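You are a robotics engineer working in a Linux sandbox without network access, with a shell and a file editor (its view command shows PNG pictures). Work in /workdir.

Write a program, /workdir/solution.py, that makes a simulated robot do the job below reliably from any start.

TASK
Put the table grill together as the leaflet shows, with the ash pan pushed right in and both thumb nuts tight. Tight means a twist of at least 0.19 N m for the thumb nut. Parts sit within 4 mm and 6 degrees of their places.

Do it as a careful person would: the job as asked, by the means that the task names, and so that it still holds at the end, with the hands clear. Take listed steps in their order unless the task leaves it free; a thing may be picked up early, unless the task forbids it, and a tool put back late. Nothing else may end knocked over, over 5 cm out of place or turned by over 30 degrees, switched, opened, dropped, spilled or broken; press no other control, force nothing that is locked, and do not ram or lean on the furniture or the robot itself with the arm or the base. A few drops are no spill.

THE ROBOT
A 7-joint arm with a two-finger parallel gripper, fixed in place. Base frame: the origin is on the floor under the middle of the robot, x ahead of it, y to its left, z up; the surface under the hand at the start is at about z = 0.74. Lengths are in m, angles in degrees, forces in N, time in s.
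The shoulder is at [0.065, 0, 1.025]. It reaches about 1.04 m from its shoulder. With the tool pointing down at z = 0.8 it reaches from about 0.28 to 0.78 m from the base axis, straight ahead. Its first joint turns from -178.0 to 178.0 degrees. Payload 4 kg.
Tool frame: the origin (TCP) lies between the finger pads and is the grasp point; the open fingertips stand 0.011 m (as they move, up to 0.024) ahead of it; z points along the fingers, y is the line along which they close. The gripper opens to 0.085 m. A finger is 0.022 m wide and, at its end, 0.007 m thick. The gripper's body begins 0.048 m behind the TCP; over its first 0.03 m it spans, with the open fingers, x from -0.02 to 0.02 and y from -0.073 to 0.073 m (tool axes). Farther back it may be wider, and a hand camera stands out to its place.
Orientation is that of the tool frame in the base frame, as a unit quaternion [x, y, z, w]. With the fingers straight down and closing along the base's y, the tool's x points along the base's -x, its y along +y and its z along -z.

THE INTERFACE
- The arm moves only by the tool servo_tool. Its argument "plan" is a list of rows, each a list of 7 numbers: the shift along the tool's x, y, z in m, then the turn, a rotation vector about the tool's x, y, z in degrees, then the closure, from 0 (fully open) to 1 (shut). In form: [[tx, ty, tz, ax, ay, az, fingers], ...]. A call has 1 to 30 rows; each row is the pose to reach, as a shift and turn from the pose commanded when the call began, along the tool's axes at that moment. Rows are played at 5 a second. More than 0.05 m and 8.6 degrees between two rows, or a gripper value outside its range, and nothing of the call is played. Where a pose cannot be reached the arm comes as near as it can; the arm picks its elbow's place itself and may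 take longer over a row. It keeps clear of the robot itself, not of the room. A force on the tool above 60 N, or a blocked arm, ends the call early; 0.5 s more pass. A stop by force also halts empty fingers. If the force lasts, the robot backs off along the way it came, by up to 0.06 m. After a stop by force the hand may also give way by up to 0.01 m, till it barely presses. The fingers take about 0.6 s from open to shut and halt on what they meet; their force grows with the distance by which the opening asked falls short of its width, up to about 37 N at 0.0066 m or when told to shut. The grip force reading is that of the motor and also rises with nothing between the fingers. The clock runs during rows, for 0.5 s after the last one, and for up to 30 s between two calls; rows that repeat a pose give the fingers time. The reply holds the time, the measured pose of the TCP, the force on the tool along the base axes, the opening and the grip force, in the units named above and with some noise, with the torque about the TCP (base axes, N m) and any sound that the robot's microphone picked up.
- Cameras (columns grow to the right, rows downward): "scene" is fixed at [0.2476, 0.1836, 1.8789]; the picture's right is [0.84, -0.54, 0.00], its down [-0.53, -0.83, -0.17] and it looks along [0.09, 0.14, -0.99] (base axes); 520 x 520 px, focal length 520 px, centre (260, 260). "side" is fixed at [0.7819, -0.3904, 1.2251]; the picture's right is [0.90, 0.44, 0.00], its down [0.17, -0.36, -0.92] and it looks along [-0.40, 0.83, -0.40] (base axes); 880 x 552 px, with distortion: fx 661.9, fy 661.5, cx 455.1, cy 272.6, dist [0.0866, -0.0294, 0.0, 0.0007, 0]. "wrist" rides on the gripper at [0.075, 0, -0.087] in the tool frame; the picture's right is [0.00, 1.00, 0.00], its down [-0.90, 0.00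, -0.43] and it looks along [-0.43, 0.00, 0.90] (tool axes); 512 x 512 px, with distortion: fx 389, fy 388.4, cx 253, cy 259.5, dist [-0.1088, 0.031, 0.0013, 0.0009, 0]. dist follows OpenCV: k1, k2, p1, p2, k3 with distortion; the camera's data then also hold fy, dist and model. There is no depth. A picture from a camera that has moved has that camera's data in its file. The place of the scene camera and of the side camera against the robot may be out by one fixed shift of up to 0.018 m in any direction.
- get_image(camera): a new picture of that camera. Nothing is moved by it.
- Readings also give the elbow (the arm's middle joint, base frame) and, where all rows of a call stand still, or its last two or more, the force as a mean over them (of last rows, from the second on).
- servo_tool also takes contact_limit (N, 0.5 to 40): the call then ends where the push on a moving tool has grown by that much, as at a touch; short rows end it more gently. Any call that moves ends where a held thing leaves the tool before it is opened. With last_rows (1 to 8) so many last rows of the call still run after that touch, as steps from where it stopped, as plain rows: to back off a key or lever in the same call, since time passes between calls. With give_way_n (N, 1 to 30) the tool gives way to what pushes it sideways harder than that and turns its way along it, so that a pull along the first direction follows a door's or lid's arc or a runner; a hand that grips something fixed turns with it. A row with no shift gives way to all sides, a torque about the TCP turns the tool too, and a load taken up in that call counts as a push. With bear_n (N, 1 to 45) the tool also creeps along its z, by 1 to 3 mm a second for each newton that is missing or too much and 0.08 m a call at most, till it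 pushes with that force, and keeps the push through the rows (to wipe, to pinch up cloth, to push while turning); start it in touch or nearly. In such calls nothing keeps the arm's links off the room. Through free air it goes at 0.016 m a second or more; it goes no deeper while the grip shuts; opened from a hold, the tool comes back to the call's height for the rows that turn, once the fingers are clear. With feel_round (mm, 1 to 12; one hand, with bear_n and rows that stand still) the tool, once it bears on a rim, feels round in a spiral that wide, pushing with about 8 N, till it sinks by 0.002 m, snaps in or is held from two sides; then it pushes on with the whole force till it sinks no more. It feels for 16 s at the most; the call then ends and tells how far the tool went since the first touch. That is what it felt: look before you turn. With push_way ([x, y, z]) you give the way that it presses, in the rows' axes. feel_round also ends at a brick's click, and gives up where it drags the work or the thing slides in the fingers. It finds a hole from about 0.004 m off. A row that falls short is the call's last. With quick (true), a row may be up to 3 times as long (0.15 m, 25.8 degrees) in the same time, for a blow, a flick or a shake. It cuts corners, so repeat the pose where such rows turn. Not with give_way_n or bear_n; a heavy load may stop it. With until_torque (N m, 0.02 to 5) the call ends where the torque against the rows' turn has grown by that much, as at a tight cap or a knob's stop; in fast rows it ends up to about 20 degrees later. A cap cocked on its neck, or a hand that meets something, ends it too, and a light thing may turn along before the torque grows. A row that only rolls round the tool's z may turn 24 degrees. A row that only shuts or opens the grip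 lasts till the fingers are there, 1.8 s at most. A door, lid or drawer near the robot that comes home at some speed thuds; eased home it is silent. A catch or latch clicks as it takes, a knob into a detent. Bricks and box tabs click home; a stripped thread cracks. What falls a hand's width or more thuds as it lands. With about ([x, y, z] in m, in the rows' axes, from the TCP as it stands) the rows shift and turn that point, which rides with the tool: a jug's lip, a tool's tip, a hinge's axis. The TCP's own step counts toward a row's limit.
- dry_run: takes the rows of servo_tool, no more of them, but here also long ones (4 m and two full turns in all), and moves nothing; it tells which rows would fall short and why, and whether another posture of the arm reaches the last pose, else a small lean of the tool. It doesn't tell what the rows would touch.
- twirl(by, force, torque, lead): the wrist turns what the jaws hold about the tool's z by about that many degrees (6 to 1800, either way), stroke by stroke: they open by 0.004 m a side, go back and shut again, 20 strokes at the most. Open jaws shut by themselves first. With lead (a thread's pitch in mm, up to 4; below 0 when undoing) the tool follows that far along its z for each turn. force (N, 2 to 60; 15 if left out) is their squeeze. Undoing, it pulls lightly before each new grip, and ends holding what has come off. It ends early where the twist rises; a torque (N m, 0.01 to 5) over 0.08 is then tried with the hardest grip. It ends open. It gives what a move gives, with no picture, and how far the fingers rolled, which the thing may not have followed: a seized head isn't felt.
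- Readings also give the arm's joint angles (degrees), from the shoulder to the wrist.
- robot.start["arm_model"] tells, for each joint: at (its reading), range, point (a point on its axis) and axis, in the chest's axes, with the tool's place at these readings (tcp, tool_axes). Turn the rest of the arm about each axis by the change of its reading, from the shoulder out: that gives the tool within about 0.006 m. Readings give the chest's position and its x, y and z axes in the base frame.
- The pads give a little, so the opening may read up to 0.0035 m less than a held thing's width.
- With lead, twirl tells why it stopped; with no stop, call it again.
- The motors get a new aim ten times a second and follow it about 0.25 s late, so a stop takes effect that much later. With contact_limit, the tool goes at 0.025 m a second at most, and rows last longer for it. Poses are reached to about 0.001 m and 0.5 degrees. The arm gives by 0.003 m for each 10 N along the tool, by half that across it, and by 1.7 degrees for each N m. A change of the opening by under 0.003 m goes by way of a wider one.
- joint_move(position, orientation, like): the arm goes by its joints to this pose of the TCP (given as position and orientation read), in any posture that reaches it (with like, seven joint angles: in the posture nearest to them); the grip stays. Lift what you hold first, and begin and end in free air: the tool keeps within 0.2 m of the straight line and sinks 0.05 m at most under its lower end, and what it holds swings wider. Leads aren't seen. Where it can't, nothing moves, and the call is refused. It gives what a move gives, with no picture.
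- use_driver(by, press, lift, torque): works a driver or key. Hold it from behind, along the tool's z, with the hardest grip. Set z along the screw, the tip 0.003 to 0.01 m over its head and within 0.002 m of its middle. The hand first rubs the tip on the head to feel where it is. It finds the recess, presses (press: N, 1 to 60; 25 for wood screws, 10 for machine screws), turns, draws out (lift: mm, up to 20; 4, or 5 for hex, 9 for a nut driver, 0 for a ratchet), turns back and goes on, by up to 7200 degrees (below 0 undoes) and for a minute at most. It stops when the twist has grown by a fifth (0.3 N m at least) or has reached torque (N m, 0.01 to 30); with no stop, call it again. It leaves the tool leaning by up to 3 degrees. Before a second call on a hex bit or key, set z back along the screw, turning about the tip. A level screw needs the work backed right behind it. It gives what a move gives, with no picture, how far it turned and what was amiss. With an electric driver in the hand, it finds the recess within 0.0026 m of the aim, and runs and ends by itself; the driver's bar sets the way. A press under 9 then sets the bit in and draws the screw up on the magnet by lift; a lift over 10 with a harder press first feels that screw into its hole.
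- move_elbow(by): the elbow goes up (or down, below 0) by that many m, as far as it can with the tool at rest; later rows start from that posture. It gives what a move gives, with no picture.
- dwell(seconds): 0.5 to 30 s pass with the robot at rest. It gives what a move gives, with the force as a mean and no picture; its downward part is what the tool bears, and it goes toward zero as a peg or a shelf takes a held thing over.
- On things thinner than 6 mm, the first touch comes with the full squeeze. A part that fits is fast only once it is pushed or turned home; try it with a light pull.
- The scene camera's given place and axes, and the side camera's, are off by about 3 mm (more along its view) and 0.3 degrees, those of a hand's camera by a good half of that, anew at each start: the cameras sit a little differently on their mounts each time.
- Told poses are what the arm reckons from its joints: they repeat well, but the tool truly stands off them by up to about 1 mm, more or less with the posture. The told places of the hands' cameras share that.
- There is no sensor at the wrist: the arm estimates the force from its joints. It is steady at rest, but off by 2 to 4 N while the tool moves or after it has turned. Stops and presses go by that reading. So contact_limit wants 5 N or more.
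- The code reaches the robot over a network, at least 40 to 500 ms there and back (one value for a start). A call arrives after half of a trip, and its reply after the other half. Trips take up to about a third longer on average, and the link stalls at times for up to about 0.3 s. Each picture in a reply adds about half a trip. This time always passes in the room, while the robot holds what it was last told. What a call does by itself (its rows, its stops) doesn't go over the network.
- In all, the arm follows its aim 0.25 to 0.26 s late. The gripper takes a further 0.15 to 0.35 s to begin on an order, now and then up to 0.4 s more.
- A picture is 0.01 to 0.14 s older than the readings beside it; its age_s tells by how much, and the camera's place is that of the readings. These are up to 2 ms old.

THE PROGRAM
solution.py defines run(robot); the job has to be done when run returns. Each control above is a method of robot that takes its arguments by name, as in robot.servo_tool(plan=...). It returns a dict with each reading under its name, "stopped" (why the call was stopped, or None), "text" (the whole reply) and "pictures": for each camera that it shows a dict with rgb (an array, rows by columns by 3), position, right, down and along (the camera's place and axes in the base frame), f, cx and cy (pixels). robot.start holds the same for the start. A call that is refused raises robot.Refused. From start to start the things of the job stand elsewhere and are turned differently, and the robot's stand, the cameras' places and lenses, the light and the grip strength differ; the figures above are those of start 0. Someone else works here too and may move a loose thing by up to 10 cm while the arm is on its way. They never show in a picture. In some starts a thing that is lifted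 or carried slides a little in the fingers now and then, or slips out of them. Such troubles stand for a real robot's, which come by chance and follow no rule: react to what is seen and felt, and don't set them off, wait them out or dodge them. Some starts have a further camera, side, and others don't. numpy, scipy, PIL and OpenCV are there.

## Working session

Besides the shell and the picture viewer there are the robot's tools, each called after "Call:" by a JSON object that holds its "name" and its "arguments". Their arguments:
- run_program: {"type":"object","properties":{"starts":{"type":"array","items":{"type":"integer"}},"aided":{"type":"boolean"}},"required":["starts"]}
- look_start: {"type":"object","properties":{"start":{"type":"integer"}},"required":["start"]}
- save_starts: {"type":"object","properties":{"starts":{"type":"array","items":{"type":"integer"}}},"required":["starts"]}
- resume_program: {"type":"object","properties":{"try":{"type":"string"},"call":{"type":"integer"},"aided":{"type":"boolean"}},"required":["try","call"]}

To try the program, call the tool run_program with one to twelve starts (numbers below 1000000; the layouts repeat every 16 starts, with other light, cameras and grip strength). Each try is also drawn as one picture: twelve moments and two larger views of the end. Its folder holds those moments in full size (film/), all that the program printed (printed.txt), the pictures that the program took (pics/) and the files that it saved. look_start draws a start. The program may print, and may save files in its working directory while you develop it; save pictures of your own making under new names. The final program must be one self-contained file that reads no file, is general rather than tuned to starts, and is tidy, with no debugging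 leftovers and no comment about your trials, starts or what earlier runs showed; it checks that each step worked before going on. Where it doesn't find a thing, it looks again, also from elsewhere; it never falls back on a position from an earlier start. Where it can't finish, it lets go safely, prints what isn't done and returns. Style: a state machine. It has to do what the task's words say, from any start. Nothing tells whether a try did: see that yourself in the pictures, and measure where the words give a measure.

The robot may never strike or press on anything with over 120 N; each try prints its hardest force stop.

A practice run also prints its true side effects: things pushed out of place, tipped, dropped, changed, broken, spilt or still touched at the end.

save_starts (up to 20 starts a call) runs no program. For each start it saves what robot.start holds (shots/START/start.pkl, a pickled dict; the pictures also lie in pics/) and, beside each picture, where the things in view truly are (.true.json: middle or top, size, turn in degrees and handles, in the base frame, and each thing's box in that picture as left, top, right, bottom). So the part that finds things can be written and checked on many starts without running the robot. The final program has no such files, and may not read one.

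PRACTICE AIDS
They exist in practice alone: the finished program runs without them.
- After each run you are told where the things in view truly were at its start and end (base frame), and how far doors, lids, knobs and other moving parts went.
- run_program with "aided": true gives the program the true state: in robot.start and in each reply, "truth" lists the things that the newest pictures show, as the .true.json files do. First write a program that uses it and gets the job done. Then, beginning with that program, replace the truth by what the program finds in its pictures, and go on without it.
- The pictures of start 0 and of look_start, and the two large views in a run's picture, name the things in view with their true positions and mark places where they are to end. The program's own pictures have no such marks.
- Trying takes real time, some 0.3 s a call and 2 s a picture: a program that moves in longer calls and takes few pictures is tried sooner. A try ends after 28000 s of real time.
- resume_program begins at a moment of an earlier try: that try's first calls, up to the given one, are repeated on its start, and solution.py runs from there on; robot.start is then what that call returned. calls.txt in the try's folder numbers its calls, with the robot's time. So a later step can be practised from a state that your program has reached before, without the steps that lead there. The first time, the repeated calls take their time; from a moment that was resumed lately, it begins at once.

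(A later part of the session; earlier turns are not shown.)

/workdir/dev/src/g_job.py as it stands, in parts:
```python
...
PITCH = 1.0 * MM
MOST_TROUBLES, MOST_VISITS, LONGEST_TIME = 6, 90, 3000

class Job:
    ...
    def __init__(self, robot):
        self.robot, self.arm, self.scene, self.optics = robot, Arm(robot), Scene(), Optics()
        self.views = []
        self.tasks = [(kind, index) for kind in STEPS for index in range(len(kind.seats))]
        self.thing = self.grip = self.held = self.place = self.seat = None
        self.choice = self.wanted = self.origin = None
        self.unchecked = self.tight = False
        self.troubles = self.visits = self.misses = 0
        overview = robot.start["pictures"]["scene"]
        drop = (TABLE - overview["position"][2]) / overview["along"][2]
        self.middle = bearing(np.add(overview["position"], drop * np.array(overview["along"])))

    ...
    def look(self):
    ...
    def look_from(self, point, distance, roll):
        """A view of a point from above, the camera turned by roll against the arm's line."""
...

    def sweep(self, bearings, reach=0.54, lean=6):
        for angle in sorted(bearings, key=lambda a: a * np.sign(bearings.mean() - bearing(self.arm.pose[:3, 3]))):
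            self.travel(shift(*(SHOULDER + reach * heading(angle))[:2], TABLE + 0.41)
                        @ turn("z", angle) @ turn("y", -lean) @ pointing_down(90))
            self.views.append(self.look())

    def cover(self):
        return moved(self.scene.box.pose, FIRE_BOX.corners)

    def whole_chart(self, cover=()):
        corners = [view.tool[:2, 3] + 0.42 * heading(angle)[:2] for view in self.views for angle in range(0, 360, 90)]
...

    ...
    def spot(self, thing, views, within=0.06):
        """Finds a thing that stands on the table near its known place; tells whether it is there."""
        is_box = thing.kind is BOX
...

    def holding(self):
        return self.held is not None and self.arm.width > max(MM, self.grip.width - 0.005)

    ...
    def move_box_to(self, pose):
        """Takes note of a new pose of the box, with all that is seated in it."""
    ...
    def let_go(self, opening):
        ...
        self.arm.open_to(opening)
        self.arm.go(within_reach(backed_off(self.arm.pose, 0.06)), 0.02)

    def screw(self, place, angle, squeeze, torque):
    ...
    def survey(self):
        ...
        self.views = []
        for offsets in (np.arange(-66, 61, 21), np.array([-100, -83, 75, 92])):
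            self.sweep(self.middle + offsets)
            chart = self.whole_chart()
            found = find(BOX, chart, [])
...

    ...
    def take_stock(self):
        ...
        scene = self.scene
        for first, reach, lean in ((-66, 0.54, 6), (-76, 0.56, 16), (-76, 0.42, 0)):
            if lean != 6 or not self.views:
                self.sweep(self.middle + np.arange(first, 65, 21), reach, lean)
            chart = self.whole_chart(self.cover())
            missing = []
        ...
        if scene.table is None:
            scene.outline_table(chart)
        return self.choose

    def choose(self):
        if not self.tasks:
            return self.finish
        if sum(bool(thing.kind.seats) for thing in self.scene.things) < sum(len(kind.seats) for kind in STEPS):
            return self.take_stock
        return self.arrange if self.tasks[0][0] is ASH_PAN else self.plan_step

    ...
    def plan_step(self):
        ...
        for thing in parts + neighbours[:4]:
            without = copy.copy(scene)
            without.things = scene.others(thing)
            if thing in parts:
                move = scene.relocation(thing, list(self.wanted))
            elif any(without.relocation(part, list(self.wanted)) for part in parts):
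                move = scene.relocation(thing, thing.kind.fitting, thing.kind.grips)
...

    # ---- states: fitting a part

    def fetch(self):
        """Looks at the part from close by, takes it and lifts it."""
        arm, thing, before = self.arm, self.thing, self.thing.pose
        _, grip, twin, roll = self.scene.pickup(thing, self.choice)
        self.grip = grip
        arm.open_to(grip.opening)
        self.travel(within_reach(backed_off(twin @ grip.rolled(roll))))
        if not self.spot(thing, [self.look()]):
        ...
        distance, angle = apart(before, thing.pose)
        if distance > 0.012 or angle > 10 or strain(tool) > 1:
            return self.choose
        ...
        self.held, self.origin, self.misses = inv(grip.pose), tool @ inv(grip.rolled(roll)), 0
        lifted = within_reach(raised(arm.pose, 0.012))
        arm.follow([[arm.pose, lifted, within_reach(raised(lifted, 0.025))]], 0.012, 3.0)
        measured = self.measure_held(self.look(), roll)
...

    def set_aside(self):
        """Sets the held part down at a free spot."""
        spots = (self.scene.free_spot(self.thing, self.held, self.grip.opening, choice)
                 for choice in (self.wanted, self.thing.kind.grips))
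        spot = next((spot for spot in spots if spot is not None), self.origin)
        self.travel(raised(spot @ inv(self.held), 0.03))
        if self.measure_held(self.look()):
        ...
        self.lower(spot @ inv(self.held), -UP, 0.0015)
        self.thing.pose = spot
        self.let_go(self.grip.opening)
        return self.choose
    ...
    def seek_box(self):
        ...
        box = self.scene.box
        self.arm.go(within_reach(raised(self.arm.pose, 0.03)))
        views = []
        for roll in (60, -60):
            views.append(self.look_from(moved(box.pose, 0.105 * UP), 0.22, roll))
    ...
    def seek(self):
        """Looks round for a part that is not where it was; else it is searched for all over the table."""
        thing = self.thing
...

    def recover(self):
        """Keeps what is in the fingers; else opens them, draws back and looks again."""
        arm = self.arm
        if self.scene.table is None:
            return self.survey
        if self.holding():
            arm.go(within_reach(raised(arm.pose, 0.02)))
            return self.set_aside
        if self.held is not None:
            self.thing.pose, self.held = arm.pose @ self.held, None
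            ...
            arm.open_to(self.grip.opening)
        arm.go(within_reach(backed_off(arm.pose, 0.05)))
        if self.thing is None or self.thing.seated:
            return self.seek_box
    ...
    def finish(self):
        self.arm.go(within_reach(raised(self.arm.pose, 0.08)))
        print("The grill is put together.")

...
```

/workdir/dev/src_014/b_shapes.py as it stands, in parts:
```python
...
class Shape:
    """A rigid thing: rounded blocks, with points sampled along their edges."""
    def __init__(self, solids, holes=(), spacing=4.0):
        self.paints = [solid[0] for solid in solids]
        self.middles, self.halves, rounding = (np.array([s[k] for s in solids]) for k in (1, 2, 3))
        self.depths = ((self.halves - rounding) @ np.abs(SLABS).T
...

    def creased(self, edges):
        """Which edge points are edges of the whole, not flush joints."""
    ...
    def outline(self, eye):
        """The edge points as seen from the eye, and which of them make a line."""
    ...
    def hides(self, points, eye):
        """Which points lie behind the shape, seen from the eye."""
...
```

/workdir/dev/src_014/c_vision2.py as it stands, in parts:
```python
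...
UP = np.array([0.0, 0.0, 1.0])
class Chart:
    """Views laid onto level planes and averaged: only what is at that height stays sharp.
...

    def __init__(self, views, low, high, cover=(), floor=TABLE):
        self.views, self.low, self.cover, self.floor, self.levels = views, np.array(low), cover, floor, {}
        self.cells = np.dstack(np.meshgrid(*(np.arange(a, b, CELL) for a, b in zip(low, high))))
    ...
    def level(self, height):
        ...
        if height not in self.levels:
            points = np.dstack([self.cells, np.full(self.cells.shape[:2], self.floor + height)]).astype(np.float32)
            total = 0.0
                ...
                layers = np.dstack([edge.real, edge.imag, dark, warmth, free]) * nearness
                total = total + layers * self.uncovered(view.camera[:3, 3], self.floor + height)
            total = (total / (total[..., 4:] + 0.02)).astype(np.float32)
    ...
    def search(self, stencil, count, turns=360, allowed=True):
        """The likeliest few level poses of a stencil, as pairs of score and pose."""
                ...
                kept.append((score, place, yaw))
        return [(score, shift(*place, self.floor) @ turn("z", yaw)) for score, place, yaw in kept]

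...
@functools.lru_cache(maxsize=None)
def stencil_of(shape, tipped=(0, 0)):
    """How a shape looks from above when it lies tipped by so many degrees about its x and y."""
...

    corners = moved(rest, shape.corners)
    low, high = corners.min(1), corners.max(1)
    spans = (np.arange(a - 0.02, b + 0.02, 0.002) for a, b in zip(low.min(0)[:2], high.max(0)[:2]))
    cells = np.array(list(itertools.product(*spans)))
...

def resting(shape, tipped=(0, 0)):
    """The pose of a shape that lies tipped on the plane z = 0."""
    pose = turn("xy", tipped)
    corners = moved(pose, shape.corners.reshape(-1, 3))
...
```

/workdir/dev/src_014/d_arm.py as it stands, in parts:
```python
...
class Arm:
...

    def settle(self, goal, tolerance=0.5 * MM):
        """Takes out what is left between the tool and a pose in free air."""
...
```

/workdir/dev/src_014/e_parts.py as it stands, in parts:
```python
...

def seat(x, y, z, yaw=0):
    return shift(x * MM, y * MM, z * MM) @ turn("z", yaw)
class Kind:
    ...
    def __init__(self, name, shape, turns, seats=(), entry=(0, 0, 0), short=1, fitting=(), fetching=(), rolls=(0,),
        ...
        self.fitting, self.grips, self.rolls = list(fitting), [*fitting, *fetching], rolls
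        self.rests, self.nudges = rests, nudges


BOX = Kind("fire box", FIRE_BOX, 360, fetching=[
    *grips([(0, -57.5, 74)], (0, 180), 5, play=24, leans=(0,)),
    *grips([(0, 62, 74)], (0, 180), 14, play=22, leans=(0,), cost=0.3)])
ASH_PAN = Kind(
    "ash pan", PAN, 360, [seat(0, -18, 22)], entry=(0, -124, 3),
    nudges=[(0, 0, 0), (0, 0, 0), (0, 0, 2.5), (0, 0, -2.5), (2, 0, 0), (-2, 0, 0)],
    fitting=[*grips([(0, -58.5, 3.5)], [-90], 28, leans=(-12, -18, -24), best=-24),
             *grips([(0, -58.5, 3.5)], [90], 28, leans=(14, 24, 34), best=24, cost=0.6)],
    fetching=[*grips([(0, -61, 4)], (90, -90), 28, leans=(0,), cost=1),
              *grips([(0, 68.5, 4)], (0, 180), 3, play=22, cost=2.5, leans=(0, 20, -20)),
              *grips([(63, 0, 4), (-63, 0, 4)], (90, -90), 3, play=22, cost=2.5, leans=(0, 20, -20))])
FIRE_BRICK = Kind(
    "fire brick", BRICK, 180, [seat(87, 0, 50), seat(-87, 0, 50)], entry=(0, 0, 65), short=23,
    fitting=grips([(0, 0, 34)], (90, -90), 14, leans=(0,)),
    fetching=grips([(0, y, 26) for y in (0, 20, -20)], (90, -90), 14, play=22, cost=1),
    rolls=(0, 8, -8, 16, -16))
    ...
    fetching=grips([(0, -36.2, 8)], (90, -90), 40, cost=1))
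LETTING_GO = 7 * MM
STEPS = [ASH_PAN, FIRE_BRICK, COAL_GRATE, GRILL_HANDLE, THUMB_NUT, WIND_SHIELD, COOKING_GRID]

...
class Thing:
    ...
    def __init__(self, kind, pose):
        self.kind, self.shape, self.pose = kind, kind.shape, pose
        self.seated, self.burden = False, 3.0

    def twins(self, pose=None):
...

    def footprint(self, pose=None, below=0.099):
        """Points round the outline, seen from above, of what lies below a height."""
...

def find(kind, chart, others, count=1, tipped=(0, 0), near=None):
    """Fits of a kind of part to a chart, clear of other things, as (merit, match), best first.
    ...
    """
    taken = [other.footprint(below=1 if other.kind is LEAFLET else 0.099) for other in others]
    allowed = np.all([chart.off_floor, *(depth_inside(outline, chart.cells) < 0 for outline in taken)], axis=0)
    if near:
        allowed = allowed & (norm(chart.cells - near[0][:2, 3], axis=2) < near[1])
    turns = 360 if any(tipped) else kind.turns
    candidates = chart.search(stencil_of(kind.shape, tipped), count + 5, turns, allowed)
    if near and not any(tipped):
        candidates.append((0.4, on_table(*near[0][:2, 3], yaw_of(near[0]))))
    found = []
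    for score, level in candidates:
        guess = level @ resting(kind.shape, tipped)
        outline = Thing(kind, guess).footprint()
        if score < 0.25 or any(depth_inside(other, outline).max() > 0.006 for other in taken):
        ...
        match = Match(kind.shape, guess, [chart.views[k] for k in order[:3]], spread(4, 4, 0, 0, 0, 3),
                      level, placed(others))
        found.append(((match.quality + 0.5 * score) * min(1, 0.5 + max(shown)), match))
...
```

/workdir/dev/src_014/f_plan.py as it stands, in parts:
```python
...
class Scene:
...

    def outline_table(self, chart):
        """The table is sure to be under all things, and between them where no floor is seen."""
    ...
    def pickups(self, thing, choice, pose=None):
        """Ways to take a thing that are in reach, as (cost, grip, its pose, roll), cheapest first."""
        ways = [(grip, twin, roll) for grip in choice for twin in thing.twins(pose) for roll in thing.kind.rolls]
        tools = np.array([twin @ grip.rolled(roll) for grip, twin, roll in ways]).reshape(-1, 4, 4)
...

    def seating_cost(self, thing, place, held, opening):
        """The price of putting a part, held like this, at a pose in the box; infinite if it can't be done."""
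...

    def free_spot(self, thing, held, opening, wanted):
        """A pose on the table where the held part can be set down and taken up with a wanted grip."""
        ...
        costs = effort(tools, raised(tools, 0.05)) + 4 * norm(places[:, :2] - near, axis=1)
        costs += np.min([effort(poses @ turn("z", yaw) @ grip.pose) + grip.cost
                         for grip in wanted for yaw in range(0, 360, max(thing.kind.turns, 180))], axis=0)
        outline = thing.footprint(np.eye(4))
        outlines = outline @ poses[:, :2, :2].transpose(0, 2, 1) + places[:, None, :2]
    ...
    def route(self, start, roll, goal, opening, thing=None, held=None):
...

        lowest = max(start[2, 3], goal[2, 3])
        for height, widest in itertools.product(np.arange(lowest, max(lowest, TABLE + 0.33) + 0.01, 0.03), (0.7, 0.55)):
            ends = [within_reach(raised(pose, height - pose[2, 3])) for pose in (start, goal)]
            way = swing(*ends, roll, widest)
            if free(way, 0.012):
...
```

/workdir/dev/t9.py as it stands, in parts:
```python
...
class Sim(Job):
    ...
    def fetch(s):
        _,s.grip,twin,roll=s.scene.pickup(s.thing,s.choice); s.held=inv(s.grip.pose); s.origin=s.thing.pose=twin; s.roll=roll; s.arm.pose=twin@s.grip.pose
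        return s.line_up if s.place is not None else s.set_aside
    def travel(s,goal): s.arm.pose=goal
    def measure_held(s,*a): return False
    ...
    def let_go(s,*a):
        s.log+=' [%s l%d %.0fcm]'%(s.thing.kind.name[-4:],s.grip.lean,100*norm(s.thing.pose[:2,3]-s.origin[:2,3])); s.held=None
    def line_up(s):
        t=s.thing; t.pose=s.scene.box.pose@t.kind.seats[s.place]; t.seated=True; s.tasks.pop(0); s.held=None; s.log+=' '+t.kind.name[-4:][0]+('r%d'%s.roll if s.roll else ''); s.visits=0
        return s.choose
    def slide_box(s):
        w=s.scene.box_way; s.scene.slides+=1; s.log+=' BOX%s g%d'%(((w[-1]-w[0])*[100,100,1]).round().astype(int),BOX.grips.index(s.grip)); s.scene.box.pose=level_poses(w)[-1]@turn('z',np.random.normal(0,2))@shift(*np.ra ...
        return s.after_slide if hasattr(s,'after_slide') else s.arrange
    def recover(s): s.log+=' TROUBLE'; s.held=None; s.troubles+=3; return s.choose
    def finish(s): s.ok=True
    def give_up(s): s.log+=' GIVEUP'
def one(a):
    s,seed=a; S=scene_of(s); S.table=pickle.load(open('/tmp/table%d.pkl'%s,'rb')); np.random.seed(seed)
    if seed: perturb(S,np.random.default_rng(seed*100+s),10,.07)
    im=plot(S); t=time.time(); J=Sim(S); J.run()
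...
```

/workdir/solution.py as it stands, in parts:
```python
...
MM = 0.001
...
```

View /tmp/m0.png

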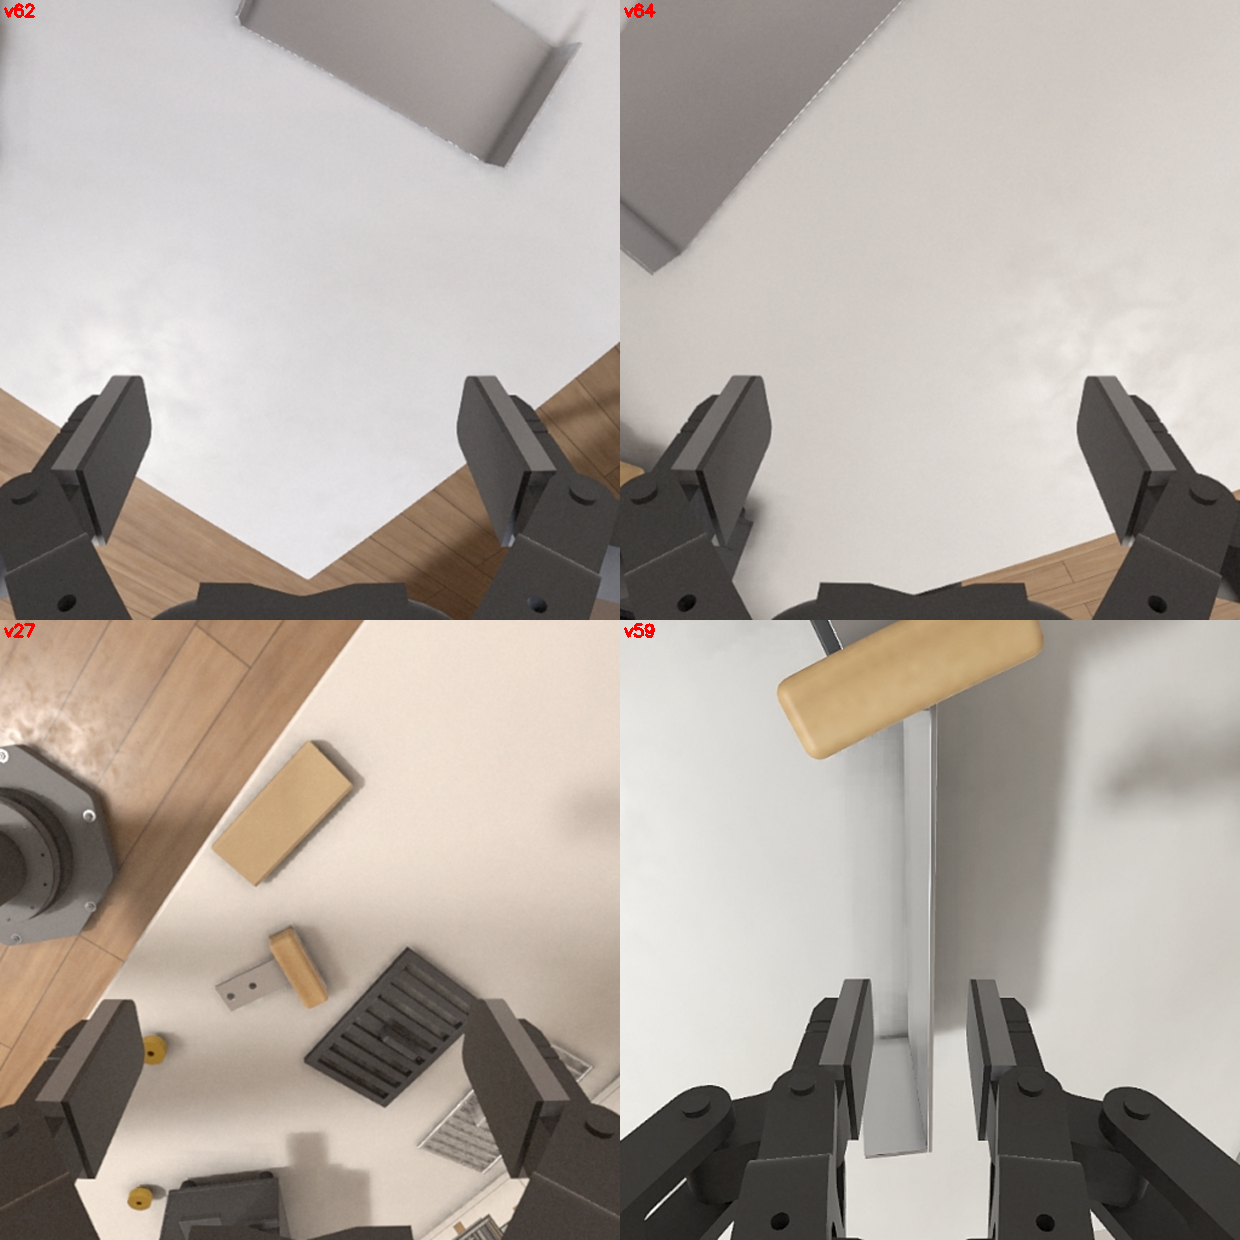

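```bash
cd /workdir/dev; python3 - <<'EOF'
def edit(p,*pairs):
    s=open(p).read()
    for a,b in pairs:
        assert s.count(a)==1,(p,s.count(a),a)
        s=s.replace(a,b)
    open(p,'w').write(s)
def cut(p,a,b,new):
    s=open(p).read(); i=s.index(a); j=s.index(b,i) if b else len(s)
    open(p,'w').write(s[:i]+new+s[j:])

edit('src/b_shapes.py',
('''        self.paints = [solid[0] for solid in solids]
''','''        self.solids, self.spacing, self.paints = solids, spacing, [solid[0] for solid in solids]
'''),
('''    def creased(self, edges):''','''    def laid(self, tilt):
        """The shape as it lies on the plane z = 0 after quarter turns, and where its own frame then is."""
        corners = moved(tilt, self.corners.reshape(-1, 3))
        rest = shift(*(-(corners.min(0) + corners.max(0))[:2] / 2), -corners[:, 2].min()) @ tilt
        axes = np.abs(np.round(tilt[:3, :3]))
        return Shape([(paint, moved(rest, middle), axes @ half, axes @ rounding)
                      for paint, middle, half, rounding in self.solids], spacing=self.spacing), rest

    def creased(self, edges):'''))

cut('src/c_vision2.py','def stencil_of(','    bands =','''def stencil_of(shape):
    """How a shape looks from above."""
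    points, drawn = shape.outline(9 * UP)
    drawn &= ~shape.hides(points, 9 * UP) & (np.abs(shape.tangents[:, 2]) < 0.1)
    drawn &= (shape.first + shape.second)[:, 2] > 0
    edges, tangents = points[drawn], shape.tangents[drawn]
''')
edit('src/c_vision2.py',('''    corners = moved(rest, shape.corners)
    low, high = corners.min(1), corners.max(1)
''','''    low, high = shape.corners.min(1), shape.corners.max(1)
'''),
('cover=(), floor=TABLE):','cover=()):'),
('self.views, self.low, self.cover, self.floor, self.levels = views, np.array(low), cover, floor, {}','self.views, self.low, self.cover, self.levels = views, np.array(low), cover, {}'),
('np.full(self.cells.shape[:2], self.floor + height)','np.full(self.cells.shape[:2], TABLE + height)'),
('view.camera[:3, 3], self.floor + height)','view.camera[:3, 3], TABLE + height)'),
('shift(*place, self.floor) @ turn("z", yaw)','on_table(*place, yaw)'))
cut('src/c_vision2.py','\n\ndef resting(',None,'')

edit('src/e_parts.py',
('''        self.rests, self.nudges = rests, nudges

''','''        self.rests, self.nudges = rests, nudges
        self.upright, self.lies, self.own_frame, self.becomes = self, [self], np.eye(4), None

    def toppled(self, tilt, becomes, righting, fetching=()):
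        """Adds a way in which the part may lie; held by a righting grip, a quarter turn makes it what it `becomes`."""
        shape, own_frame = self.shape.laid(tilt)
        kind = Kind(self.name, shape, 180, fitting=righting, fetching=fetching)
        kind.upright, kind.own_frame, kind.becomes = self, own_frame, becomes
        self.lies.append(kind)
        return kind

    def righted(self, held):
        """The pose in the tool's frame of a toppled part, counted as it will stand after the quarter turn."""
        poses = [held @ self.own_frame @ turn("z", yaw) @ inv(self.becomes.own_frame)
                 for yaw in range(0, 360, self.upright.turns)]
        return min(poses, key=lambda pose: pose[2, 2])

'''),
('''def seat(x, y, z, yaw=0):''','''def slanted(tips, yaw, width, leans=(45, 35, 55), cost=0.0):
    """Grips that point down and along a yaw, the camera above or below."""
    return [grip for side in (1, -1) for grip in grips(
        tips, [yaw + 90 - 90 * side], width, 20, cost, [side * lean for lean in leans], side * leans[0])]


def seat(x, y, z, yaw=0):'''),
('''LETTING_GO = 7 * MM
''','''BRICK_ON_END = FIRE_BRICK.toppled(
    turn("x", 90), FIRE_BRICK, slanted([(0, -2, 58)], 90, 14),
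    grips([(0, 0, 80)], (90, -90), 14, play=22, cost=1, leans=(0, 20, -20)))
FIRE_BRICK.toppled(
    turn("y", 90), BRICK_ON_END, slanted([(0, 6, 4)], -90, 46) + slanted([(0, -6, 4)], 90, 46),
    grips([(0, 0, 3.5)], (90, -90), 46, cost=1))
WIND_SHIELD.toppled(
    turn("x", -90), WIND_SHIELD,
    slanted([(x, 0, 7.5) for x in (103.6, -103.6)], -90, 3)
    + slanted([(x, 22, 7.5) for x in (103.6, -103.6)], -90, 3, leans=(25, 15), cost=1),
    grips([(x, 0, 7.5) for x in (103.6, -103.6)], (90, -90), 3, play=22, cost=1))
LETTING_GO = 7 * MM
'''),
('''        self.kind, self.shape, self.pose = kind, kind.shape, pose
        self.seated, self.burden = False, 3.0
''','''        self.kind, self.pose = kind, pose
        self.seated, self.burden = False, 3.0

    @property
    def shape(self):
        return self.kind.shape
'''),
('''    def footprint(self, pose=None, below=0.099):''','''    def equals(self, pose=None):
        """The twins that are as good as each other: a toppled part must get its old top back."""
        return self.twins(pose)[:1 if self.kind.becomes else None]

    def found_at(self, kind, pose):
        """Takes the likeliest twin of a pose: the least turned, and a newly fallen top away from the old place."""
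        def unlikeliness(twin):
            if kind is self.kind:
                return apart(twin, self.pose)[1]
            own = twin @ kind.own_frame
            turned = min(apart(own, old)[1] for old in Thing(kind.upright, self.pose @ self.kind.own_frame).twins())
            return turned - 20 * np.sign(own[:2, 2] @ (twin - self.pose)[:2, 3])

        self.pose, self.kind = min(Thing(kind, pose).twins(), key=unlikeliness), kind

    def footprint(self, pose=None, below=0.099):'''),
('def find(kind, chart, others, count=1, tipped=(0, 0), near=None):','def find(kind, chart, others, count=1, near=None):'),
('''    taken = [other.footprint(below=1 if other.kind is LEAFLET else 0.099) for other in others]
''','''    taken = [other.footprint(below=1 if other.kind is LEAFLET else 0.099)
             for other in others if other.kind is BOX or not other.seated]
'''),
('''    turns = 360 if any(tipped) else kind.turns
    candidates = chart.search(stencil_of(kind.shape, tipped), count + 5, turns, allowed)
    if near and not any(tipped):
''','''    candidates = chart.search(stencil_of(kind.shape), count + 5, kind.turns, allowed)
    if near:
'''),
('''    for score, level in candidates:
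        guess = level @ resting(kind.shape, tipped)
''','''    for score, guess in candidates:
'''),
('''                      level, placed(others))''','''                      blockers=placed(others))'''))

edit('src/f_plan.py',
('''    def outline_table(self, chart):''','''    def without(self, thing):
        scene = copy.copy(self)
        scene.things = self.others(thing)
        return scene

    def outline_table(self, chart):'''),
('for grip in choice for twin in thing.twins(pose) for roll','for grip in choice for twin in thing.equals(pose) for roll'),
('''    def seating_cost(self''','''    def way_out(self, thing, tool, opening):
        """The shortest level step that takes a gripped part out from under the box's brackets and handles."""
        def free_above(step):
            return all(gap(thing.shape, shift(*step + height * UP) @ thing.pose, other.shape, other.pose) > 3 * MM
                       for height in np.arange(0.012, 0.13, 0.012) for other in self.things if other.seated)

        def free_way(step):
            return all(strain(move @ tool) < 1 and self.hand_clear(move @ tool, opening, thing, -MM)
                       and self.clear(thing.shape, move @ thing.pose, thing)
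                       for move in (shift(*share * step + 0.002 * UP) for share in (0.5, 1)))

        steps = [distance * heading(angle) for distance in (0.02, 0.04, 0.07) for angle in range(0, 360, 45)]
        if free_above(0 * UP):
            return 0 * UP
        return next((step for step in steps if free_way(step) and free_above(1.3 * step) and free_above(step)), 0 * UP)

    def seating_cost(self'''),
('''    def free_spot(self, thing, held, opening, wanted):''','''    def righting(self, thing):
        """A grip with which a toppled part can be turned by a quarter and set down, as a move like a relocation."""
        for _, grip, twin, _ in self.pickups(thing, thing.kind.fitting):
            if (self.can_pick(thing, grip, twin @ grip.pose)
                    and self.righting_spot(thing, inv(grip.pose), grip.opening) is not None):
                return [grip], thing.kind.fitting
        return None

    def righting_spot(self, thing, held, opening):
        after = Thing(thing.kind.becomes, thing.pose)
        return self.without(thing).best_spot(after, thing.kind.righted(held), opening, after.kind.fitting)

    def best_spot(self, thing, held, opening, wanted):
        """A free spot that allows a wanted grip, else one that allows any."""
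        spot = self.free_spot(thing, held, opening, wanted)
        return self.free_spot(thing, held, opening, thing.kind.grips) if spot is None else spot

    def free_spot(self, thing, held, opening, wanted):'''),
('''        costs += np.min([effort(poses @ turn("z", yaw) @ grip.pose) + grip.cost
                         for grip in wanted for yaw in range(0, 360, max(thing.kind.turns, 180))], axis=0)
''','''        costs += 25 * np.maximum(0.07 - depth_inside(self.table, places[:, :2]), 0)
        twins = thing.equals(np.eye(4))
        costs += np.min([effort(poses @ twin @ grip.pose) + grip.cost
                         for grip in wanted for twin in twins[::max(len(twins) // 2, 1)]], axis=0)
'''),
('''        lowest = max(start[2, 3], goal[2, 3])
        for height, widest in itertools.product(np.arange(lowest, max(lowest, TABLE + 0.33) + 0.01, 0.03), (0.7, 0.55)):
            ends = [within_reach(raised(pose, height - pose[2, 3])) for pose in (start, goal)]
''','''        lowest = min(max(start[2, 3], goal[2, 3]), TABLE + 0.24)
        for height, widest in itertools.product(np.arange(lowest, TABLE + 0.34, 0.03), (0.7, 0.55)):
            ends = [within_reach(raised(pose, max(height - pose[2, 3], 0))) for pose in (start, goal)]
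'''))

edit('src/g_job.py',
('MOST_TROUBLES, MOST','SWEEPS = [(np.arange(-66, 61, 21), 0.54, 6), (np.arange(-76, 65, 21), 0.56, 16), (np.arange(-76, 65, 21), 0.44, 0)]\nMOST_TROUBLES, MOST'),
('''    def sweep(self, bearings, reach=0.54, lean=6):
        for angle in''','''    def sweep(self, offsets, reach=0.54, lean=6):
        """Views from high up along an arc round the shoulder."""
        bearings, views = self.middle + offsets, []
        for angle in'''),
('''            self.views.append(self.look())

    def cover''','''            views.append(self.look())
        return views

    def cover'''),
('''        for offsets in (np.arange(-66, 61, 21), np.array([-100, -83, 75, 92])):
            self.sweep(self.middle + offsets)
''','''        for offsets in (SWEEPS[0][0], np.array([-100, -83, 75])):
            self.views += self.sweep(offsets)
'''),
('''        for first, reach, lean in ((-66, 0.54, 6), (-76, 0.56, 16), (-76, 0.42, 0)):
            if lean != 6 or not self.views:
                self.sweep(self.middle + np.arange(first, 65, 21), reach, lean)
''','''        for sweep in (None, *SWEEPS[1:]):
            self.views += self.sweep(*sweep) if sweep else []
'''),
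('''                break
        self.views = []
        if missing:
            raise Trouble("not in sight: " + ", ".join(missing))
        if scene.table is None:
            scene.outline_table(chart)
        return self.choose
''','''                scene.outline_table(chart)
                return self.choose
        raise Trouble("not in sight: " + ", ".join(missing))
'''),
('''        if sum(bool(thing.kind.seats) for thing in self.scene.things) < sum(len(kind.seats) for kind in STEPS):
            return self.take_stock
''','''        if any(thing.kind.becomes for thing in self.scene.things):
            return self.plan_righting
'''),
('''            without = copy.copy(scene)
            without.things = scene.others(thing)
            if thing in parts:''','''            if thing in parts:'''),
('any(without.relocation(part','any(scene.without(thing).relocation(part'),
('''    # ---- states: fitting a part
''','''    def plan_righting(self):
        """Picks the grip that stands a toppled part up; failing that, it is first laid where this can be done."""
        scene = self.scene
        thing = self.thing = next(thing for thing in scene.things if thing.kind.becomes)
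        for pose in thing.twins():
            thing.pose = pose
            move = scene.righting(thing) or scene.relocation(thing, thing.kind.fitting)
            if move:
                self.place, (self.choice, self.wanted) = None, move
                return self.fetch
        raise Trouble(f"the {thing.kind.name} has toppled out of reach")

    # ---- states: fitting a part
'''),
('arm, thing, before = self.arm, self.thing, self.thing.pose\n','arm, thing, kind, before = self.arm, self.thing, self.thing.kind, self.thing.pose\n'),
('if distance > 0.012 or angle > 10 or strain(tool) > 1:','if thing.kind is not kind or distance > 0.012 or angle > 10 or strain(tool) > 1:'),
('''        lifted = within_reach(raised(arm.pose, 0.012))
''','''        step = self.scene.way_out(thing, tool, grip.width)
        if step.any():
            arm.follow([[arm.pose, raised(arm.pose, 0.002), shift(*step + 0.002 * UP) @ arm.pose]], 0.008)
        lifted = within_reach(raised(arm.pose, 0.012))
'''),
('''        """Sets the held part down at a free spot."""
        spots = (self.scene.free_spot(self.thing, self.held, self.grip.opening, choice)
                 for choice in (self.wanted, self.thing.kind.grips))
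        spot = next((spot for spot in spots if spot is not None), self.origin)
''','''        """Sets the held part down at a free spot, a toppled one if possible turned by a quarter."""
        scene, thing, kind, spot = self.scene, self.thing, self.thing.kind, None
        if kind.becomes and self.grip in kind.fitting:
            spot = scene.righting_spot(thing, self.held, self.grip.opening)
        if spot is None:
            spot = scene.best_spot(thing, self.held, self.grip.opening, self.wanted)
        else:
            thing.kind, self.held = kind.becomes, kind.righted(self.held)
            self.wanted, self.origin = thing.kind.fitting, spot
        spot = self.origin if spot is None else spot
'''),
('''        self.thing.pose = spot
''','''        thing.pose = spot
'''),
('''        self.arm.go(within_reach(raised(self.arm.pose, 0.03)))
        views = []
        for roll in (60, -60):''','''        self.arm.draw_back(raised(self.arm.pose, 0.03))
        views = []
        for roll in (60, -60):'''),
('''        if self.scene.table is None:
            return self.survey
        if self.holding():
            arm.go(within_reach(raised(arm.pose, 0.02)))
''','''        if self.scene.table is None:
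            arm.draw_back(raised(arm.pose, 0.02))
            return self.survey
        if self.holding():
            arm.draw_back(raised(arm.pose, 0.02))
'''),
('''        arm.go(within_reach(backed_off(arm.pose, 0.05)))
        if self.thing is None''','''        arm.draw_back(backed_off(arm.pose, 0.05))
        if self.thing is None'''),
('''        self.arm.go(within_reach(raised(self.arm.pose, 0.08)))
''','''        self.arm.draw_back(raised(self.arm.pose, 0.08))
'''),
('''        self.arm.go(within_reach(backed_off(self.arm.pose, 0.06)), 0.02)
''','''        self.arm.draw_back(backed_off(self.arm.pose, 0.06))
'''))
cut('src/g_job.py','        """Finds a thing that stands on the table near','    def holding(self):','''        """Finds a thing on the table near its known place, standing or toppled; tells whether it is there."""
        is_box = thing.kind is BOX
        chart = Chart(views, thing.pose[:2, 3] - within - 0.12, thing.pose[:2, 3] + within + 0.12,
                      () if is_box else self.cover())
        others, found = [] if is_box else self.scene.others(thing), []
        for kind in thing.kind.upright.lies:
            found += [(merit + 0.1 * (kind is thing.kind), kind, match.pose)
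                      for merit, match in find(kind, chart, others, near=(thing.pose, within))
                      if merit > LEAST_MERIT - 0.1 * is_box]
        if not found:
            return False
        _, kind, pose = max(found, key=lambda option: option[0])
        if is_box:
            self.move_box_to(pose)
        else:
            thing.found_at(kind, on_table(*pose[:2, 3], yaw_of(thing.pose if kind is THUMB_NUT else pose)))
        return True

''')
cut('src/g_job.py','        """Looks round for a part that is not where it was;','    def recover(self):','''        """Looks for a part that is not where it was: round that place, back along its way, all over the table."""
        thing = self.thing
        self.arm.open_to(FULL_OPENING)
        thing.pose = on_table(*thing.pose[:2, 3], yaw_of(thing.pose))
        last = thing.pose[:3, 3]
        back = 0 * UP if self.origin is None else self.origin[:3, 3] - last
        views, back = [], unit(back) * min(norm(back), 0.2)
        for share, distance, roll in ((0, 0.27, 70), (0.6, 0.27, -70), (0.3, 0.2, 0)):
            views.append(self.look_from(last + share * back, distance, roll))
            if self.spot(thing, views, 0.16 + share * norm(back)):
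                return self.choose
        if self.spot(thing, views + self.sweep(*SWEEPS[self.troubles % len(SWEEPS)]), 0.6):
            return self.choose
        raise Trouble(f"the {thing.kind.name} is not in sight")

''')
edit('src/g_job.py',('''        self.grip = grip
        arm.open_to(grip.opening)
''','''        self.grip, self.origin = grip, None
        arm.open_to(grip.opening)
'''))
edit('src/d_arm.py',
('''    def settle(self, goal''','''    def draw_back(self, goal):
        """Goes towards a pose clear of the work, but not up to where the arm meets the robot's head."""
        self.go(within_reach(raised(goal, min(TABLE + 0.32 - goal[2, 3], 0))), 0.02)

    def settle(self, goal'''))
EOF
python3 build.py; cd /workdir; python3 -c "
import solution as s
print([ (k.name,len(k.grips), k.shape.corners.reshape(-1,3).min(0)*1e3,k.shape.corners.reshape(-1,3).max(0)*1e3) for K in (s.FIRE_BRICK,s.WIND_SHIELD) for k in K.lies])"; cat dev/t8.py
```

```text
[('fire brick', 44, array([ -7., -53.,   0.]), array([ 7., 53., 46.])), ('fire brick', 12, array([-7.0000000e+00, -2.3000000e+01,  6.9388939e-15]), array([  7.,  23., 106.])), ('fire brick', 26, array([-2.30000000e+01, -5.30000000e+01,  4.33680869e-15]), array([23., 53., 14.])), ('wind shield', 48, array([-105. ,  -17.5,    0. ]), array([105. ,  17.5,  95. ])), ('wind shield', 48, array([-1.05000000e+02, -4.75000000e+01,  1.04083409e-14]), array([105. ,  47.5,  35. ]))]
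from t6 import *
KN={k.name:k for k in STEPS+[BOX,LEAFLET]}
def scene_of(s):
    S=Scene(); S.things=[Thing(KN[n],P) for n,P in pickle.load(open('/tmp/things%d.pkl'%s,'rb'))]; S.box=S.things[0]; S.box.seated=True
    S.table=outline_of(np.vstack([t.footprint(below=.01 if t.kind is LEAFLET else .099) for t in S.things])); return S
def plot(S,way=None,old=None):
    im=np.full((420,560,3),255,np.uint8); b=bearing(S.box.pose[:3,3]) if old is None else old
    R=turn('z',90-b)[:2,:2]
    def px(p): q=(p-SHOULDER[:2])@R.T; return np.c_[280+q[:,0]*420,470-q[:,1]*420].astype(np.int32)
    cv2.polylines(im,[px(S.table)],True,(200,200,200)); cv2.circle(im,(280,470),int(.71*420),(200,200,255))
    for t in S.things:
        for c in moved(t.pose,t.shape.corners): cv2.polylines(im,[px(cv2.convexHull(c[:,:2].astype(np.float32))[:,0])],True,(0,0,0))
    if way is not None:
        P=level_poses(way)[-1]
        for c in list(moved(P,FIRE_BOX.corners))+list(moved(P@seat(0,-142,0),PAN.corners)): cv2.polylines(im,[px(cv2.convexHull(c[:,:2].astype(np.float32))[:,0])],True,(255,0,0))
    return im
if __name__=='__main__':
  for k in []:
    for i in range(len(k.seats)): print(k.name,i,len(seatings(k,i)),'of',len(k.fitting)*360//k.turns,[(k.fitting.index(g),round(yaw_of(p))) for g,p in seatings(k,i)][:14])
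  ims=[]
  for s in map(int,sys.argv[1:]):
    S=scene_of(s); t=time.time(); way,grip,bl=S.box_plan(); o='%d %.1fs move %s grip %s blockers %s |'%(s,time.time()-t,(way[-1]-way[0])*[100,100,1],BOX.grips.index(grip) if grip else None,[b.kind.name for b in bl])
    ims.append(plot(S,way)); S.box.pose=level_poses(way)[-1]
    for b in bl: b.pose=raised(b.pose,-1)
    for k in STEPS:
        for i in range(len(k.seats)):
            th=S.loose(k)[0]; pr=S.usable_grips(th,i)
            if th in bl: o+=' moved'
            elif not pr: o+=' NOSEAT(%s)'%k.name
            else:
                p=S.pickup(th,list(pr),pr)
                if p: o+=' %s:%.1f%s'%(k.name[-4:],p[0],'r%d'%p[3] if p[3] else '')
                else:
                    p=S.pickup(th,k.grips)
                    if not p: o+=' NOPICK(%s r%.2f)'%(k.name,radius(th.pose[:3,3]))
                    else: 
                        sp=S.free_spot(th,inv(p[1].pose),p[1].opening,list(pr)); o+=' %s:STAGE(l%d r%d %s)'%(k.name[-4:],p[1].lean,p[3],'NOSPOT' if sp is None else '%.2f'%norm(sp[:2,3]-th.pose[:2,3]))
            th.seated=True; th.pose=S.box.pose@k.seats[i]
    print(o,round(time.time()-t),flush=True)
  mont(ims,'/tmp/m0.png',4,labels=sys.argv[1:],scale=.85)
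```

```bash
cd /workdir/dev; python3 - <<'EOF'
s=open('t9.py').read()
s=s.replace("""        return s.line_up if s.place is not None else s.set_aside
""","""        t=s.thing
        if os.environ.get('T') and len(t.kind.lies)>1 and not hasattr(t,'fell') and s.place is not None:
            t.fell=1; s.held=None; K=t.kind.lies[-1]
            for _ in range(200):
                sign=np.random.choice([0,180]) if t.kind is FIRE_BRICK else 0
                P=t.pose@turn('z',sign+np.random.normal(0,15))@shift(*np.random.normal(0,.015,2))@(shift(.028) if t.kind is FIRE_BRICK else shift(0,.06))
                o=Thing(K,P).footprint()
                if all(depth_inside(x.footprint(),o).max()<-.003 and depth_inside(o,x.footprint()).max()<-.003 for x in s.scene.others(t) if x.kind is BOX or not x.seated): break
            t.found_at(K,P); s.log+=' FELL(r%.2f)'%radius(P[:3,3]); return s.choose
        return s.line_up if s.place is not None else s.set_aside
""")
s=s.replace("s.log+=' [%s l%d %.0fcm]'%(s.thing.kind.name[-4:],","s.log+=' [%s l%d %.0fcm]'%(s.thing.kind.name[-4:]+str(s.thing.kind.upright.lies.index(s.thing.kind)),")
open('t9.py','w').write(s)
EOF
nproc; T=1 V=1 timeout 550 python3 t9.py 0
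```

```text
2
plan_righting: the fire brick has toppled out of reach
plan_righting: the fire brick has toppled out of reach
17 0 FAIL 8s  [rate0 l0 28cm] BOX[ -12  -12 -120] g2   FELL(r0.56) [rick1 l-45 0cm] [rick0 l-45 0cm] FELL(r0.68) TROUBLE TROUBLE GIVEUP
16 0 ok 12s  [ pan0 l0 4cm]   FELL(r0.38) [rick1 l-45 0cm] [rick0 l-45 0cm] FELL(r0.67) [rick1 l-45 0cm] [rick0 l-45 0cm] r r r n n     FELL(r0.71) [ield0 l-45 0cm] i g
plan_righting: the fire brick has toppled out of reach
plan_righting: the fire brick has toppled out of reach
18 0 FAIL 10s  [ndle0 l0 14cm] BOX[  -3  -12 -100] g2   FELL(r0.41) [rick1 l-45 0cm] [rick0 l-45 0cm] r [rick0 l24 12cm] FELL(r0.70) TROUBLE TROUBLE GIVEUP
19 0 ok 12s  BOX[ 6  3 30] g0   FELL(r0.43) [rick1 l-45 0cm] [rick0 l-35 0cm] r FELL(r0.66) [rick1 l-45 0cm] [rick0 l-45 0cm] r r n n     FELL(r0.73) [ield0 l-45 0cm] i g
21 0 ok 10s    FELL(r0.34) [rick1 l-45 0cm] [rick0 l-45 0cm] r FELL(r0.70) [rick1 l-45 0cm] [rick0 l-45 0cm] r r n n     FELL(r0.62) [ield0 l-45 0cm] i g
20 0 ok 18s  BOX[  -6   -6 -150] g2   FELL(r0.46) [rick1 l-35 0cm] [rick0 l-45 0cm] r FELL(r0.65) [rick1 l-45 0cm] [rick0 l-45 0cm] r r n n     [ield0 l0 22cm] FELL(r0.60) [ield0 l-45 0cm] i g
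22 0 ok 16s  BOX[  3   0 -40] g0   FELL(r0.40) [rick1 l-45 0cm] [rick0 l-45 0cm] r FELL(r0.71) [rick1 l45 0cm] [rick0 l-45 0cm] r r n n     FELL(r0.68) [ield1 l0 9cm] [ield0 l-45 0cm] i g
23 0 ok 16s  BOX[ -3  -6 -30] g0   FELL(r0.66) [rick1 l-45 0cm] [rick0 l-45 0cm] r FELL(r0.73) [rick1 l-45 0cm] [rick0 l-45 0cm] r r n n   [ nut0 l-24 5cm]   [ield0 l-24 16cm] FELL(r0.66) [ield1 l0 7cm] [ield0 l35 0cm] i g
24 0 ok 21s  [ndle0 l0 21cm] BOX[  -6   -3 -140] g2 [ pan0 l0 1cm]   FELL(r0.44) [rick1 l-45 0cm] [rick0 l-45 0cm] FELL(r0.61) [rick1 l45 0cm] [rick0 l-45 0cm] r r r n [ndle0 l-24 7cm] n     FELL(r0.70) [ield0 l15 0cm] i g
25 0 ok 25s  [ndle0 l0 4cm] BOX[ 0 -3 20] g0 [ pan0 l0 3cm]   FELL(r0.42) [rick2 l0 3cm] [rick1 l-45 0cm] [rick0 l35 0cm] r [rick0 l12 20cm] FELL(r0.66) [rick1 l-45 0cm] [rick0 l-45 0cm] r r n n     FELL(r0.77) [ield1 l36 12cm] [ield0 l-45 0cm] i g
26 0 ok 22s  [ndle0 l-24 32cm] BOX[-12  -9 -20] g0   FELL(r0.67) [rick1 l-45 0cm] [rick0 l-45 0cm] r FELL(r0.49) [rick1 l-35 0cm] [rick0 l-35 0cm] r r n n   [ nut0 l-24 7cm]   [ield0 l36 15cm] FELL(r0.63) [ield0 l-45 0cm] i g
27 0 ok 28s  [ pan0 l0 3cm] BOX[   6   -9 -130] g0   FELL(r0.61) [rick1 l-45 0cm] [rick0 l-45 0cm] r FELL(r0.67) [rick1 l-45 0cm] [rick0 l-45 0cm] r r n n   [ nut0 l-24 6cm]   [ield0 l0 18cm] FELL(r0.62) [ield0 l-45 0cm] i [grid0 l36 14cm] g
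28 0 ok 18s  BOX[  0   0 -10] g0   FELL(r0.48) [rick1 l-35 0cm] [rick0 l-45 0cm] FELL(r0.54) [rick1 l-45 0cm] [rick0 l-45 0cm] r r r n n     FELL(r0.74) [ield0 l-45 0cm] i [grid0 l36 15cm] g
30 0 ok 13s    FELL(r0.57) [rick1 l-45 0cm] [rick0 l-45 0cm] r FELL(r0.67) [rick1 l-45 0cm] [rick0 l-45 0cm] r r n n     FELL(r0.77) [ield0 l-15 0cm] i g
29 0 ok 23s  BOX[ 0 -3 60] g0   FELL(r0.41) [rick1 l-45 0cm] [rick0 l-45 0cm] r [rick0 l12 9cm] FELL(r0.68) [rick2 l0 3cm] [rick1 l-45 0cm] [rick0 l-45 0cm] r r n n     FELL(r0.48) [ield0 l-45 0cm] i [grid0 l24 15cm] g
31 0 ok 28s  BOX[ 6 -6 20] g0   FELL(r0.60) [rick1 l-45 0cm] [rick0 l-45 0cm] r FELL(r0.67) [rick1 l-45 0cm] [rick0 l-45 0cm] r r n n     FELL(r0.82) [ield1 l12 11cm] [ield0 l-45 0cm] i g
```

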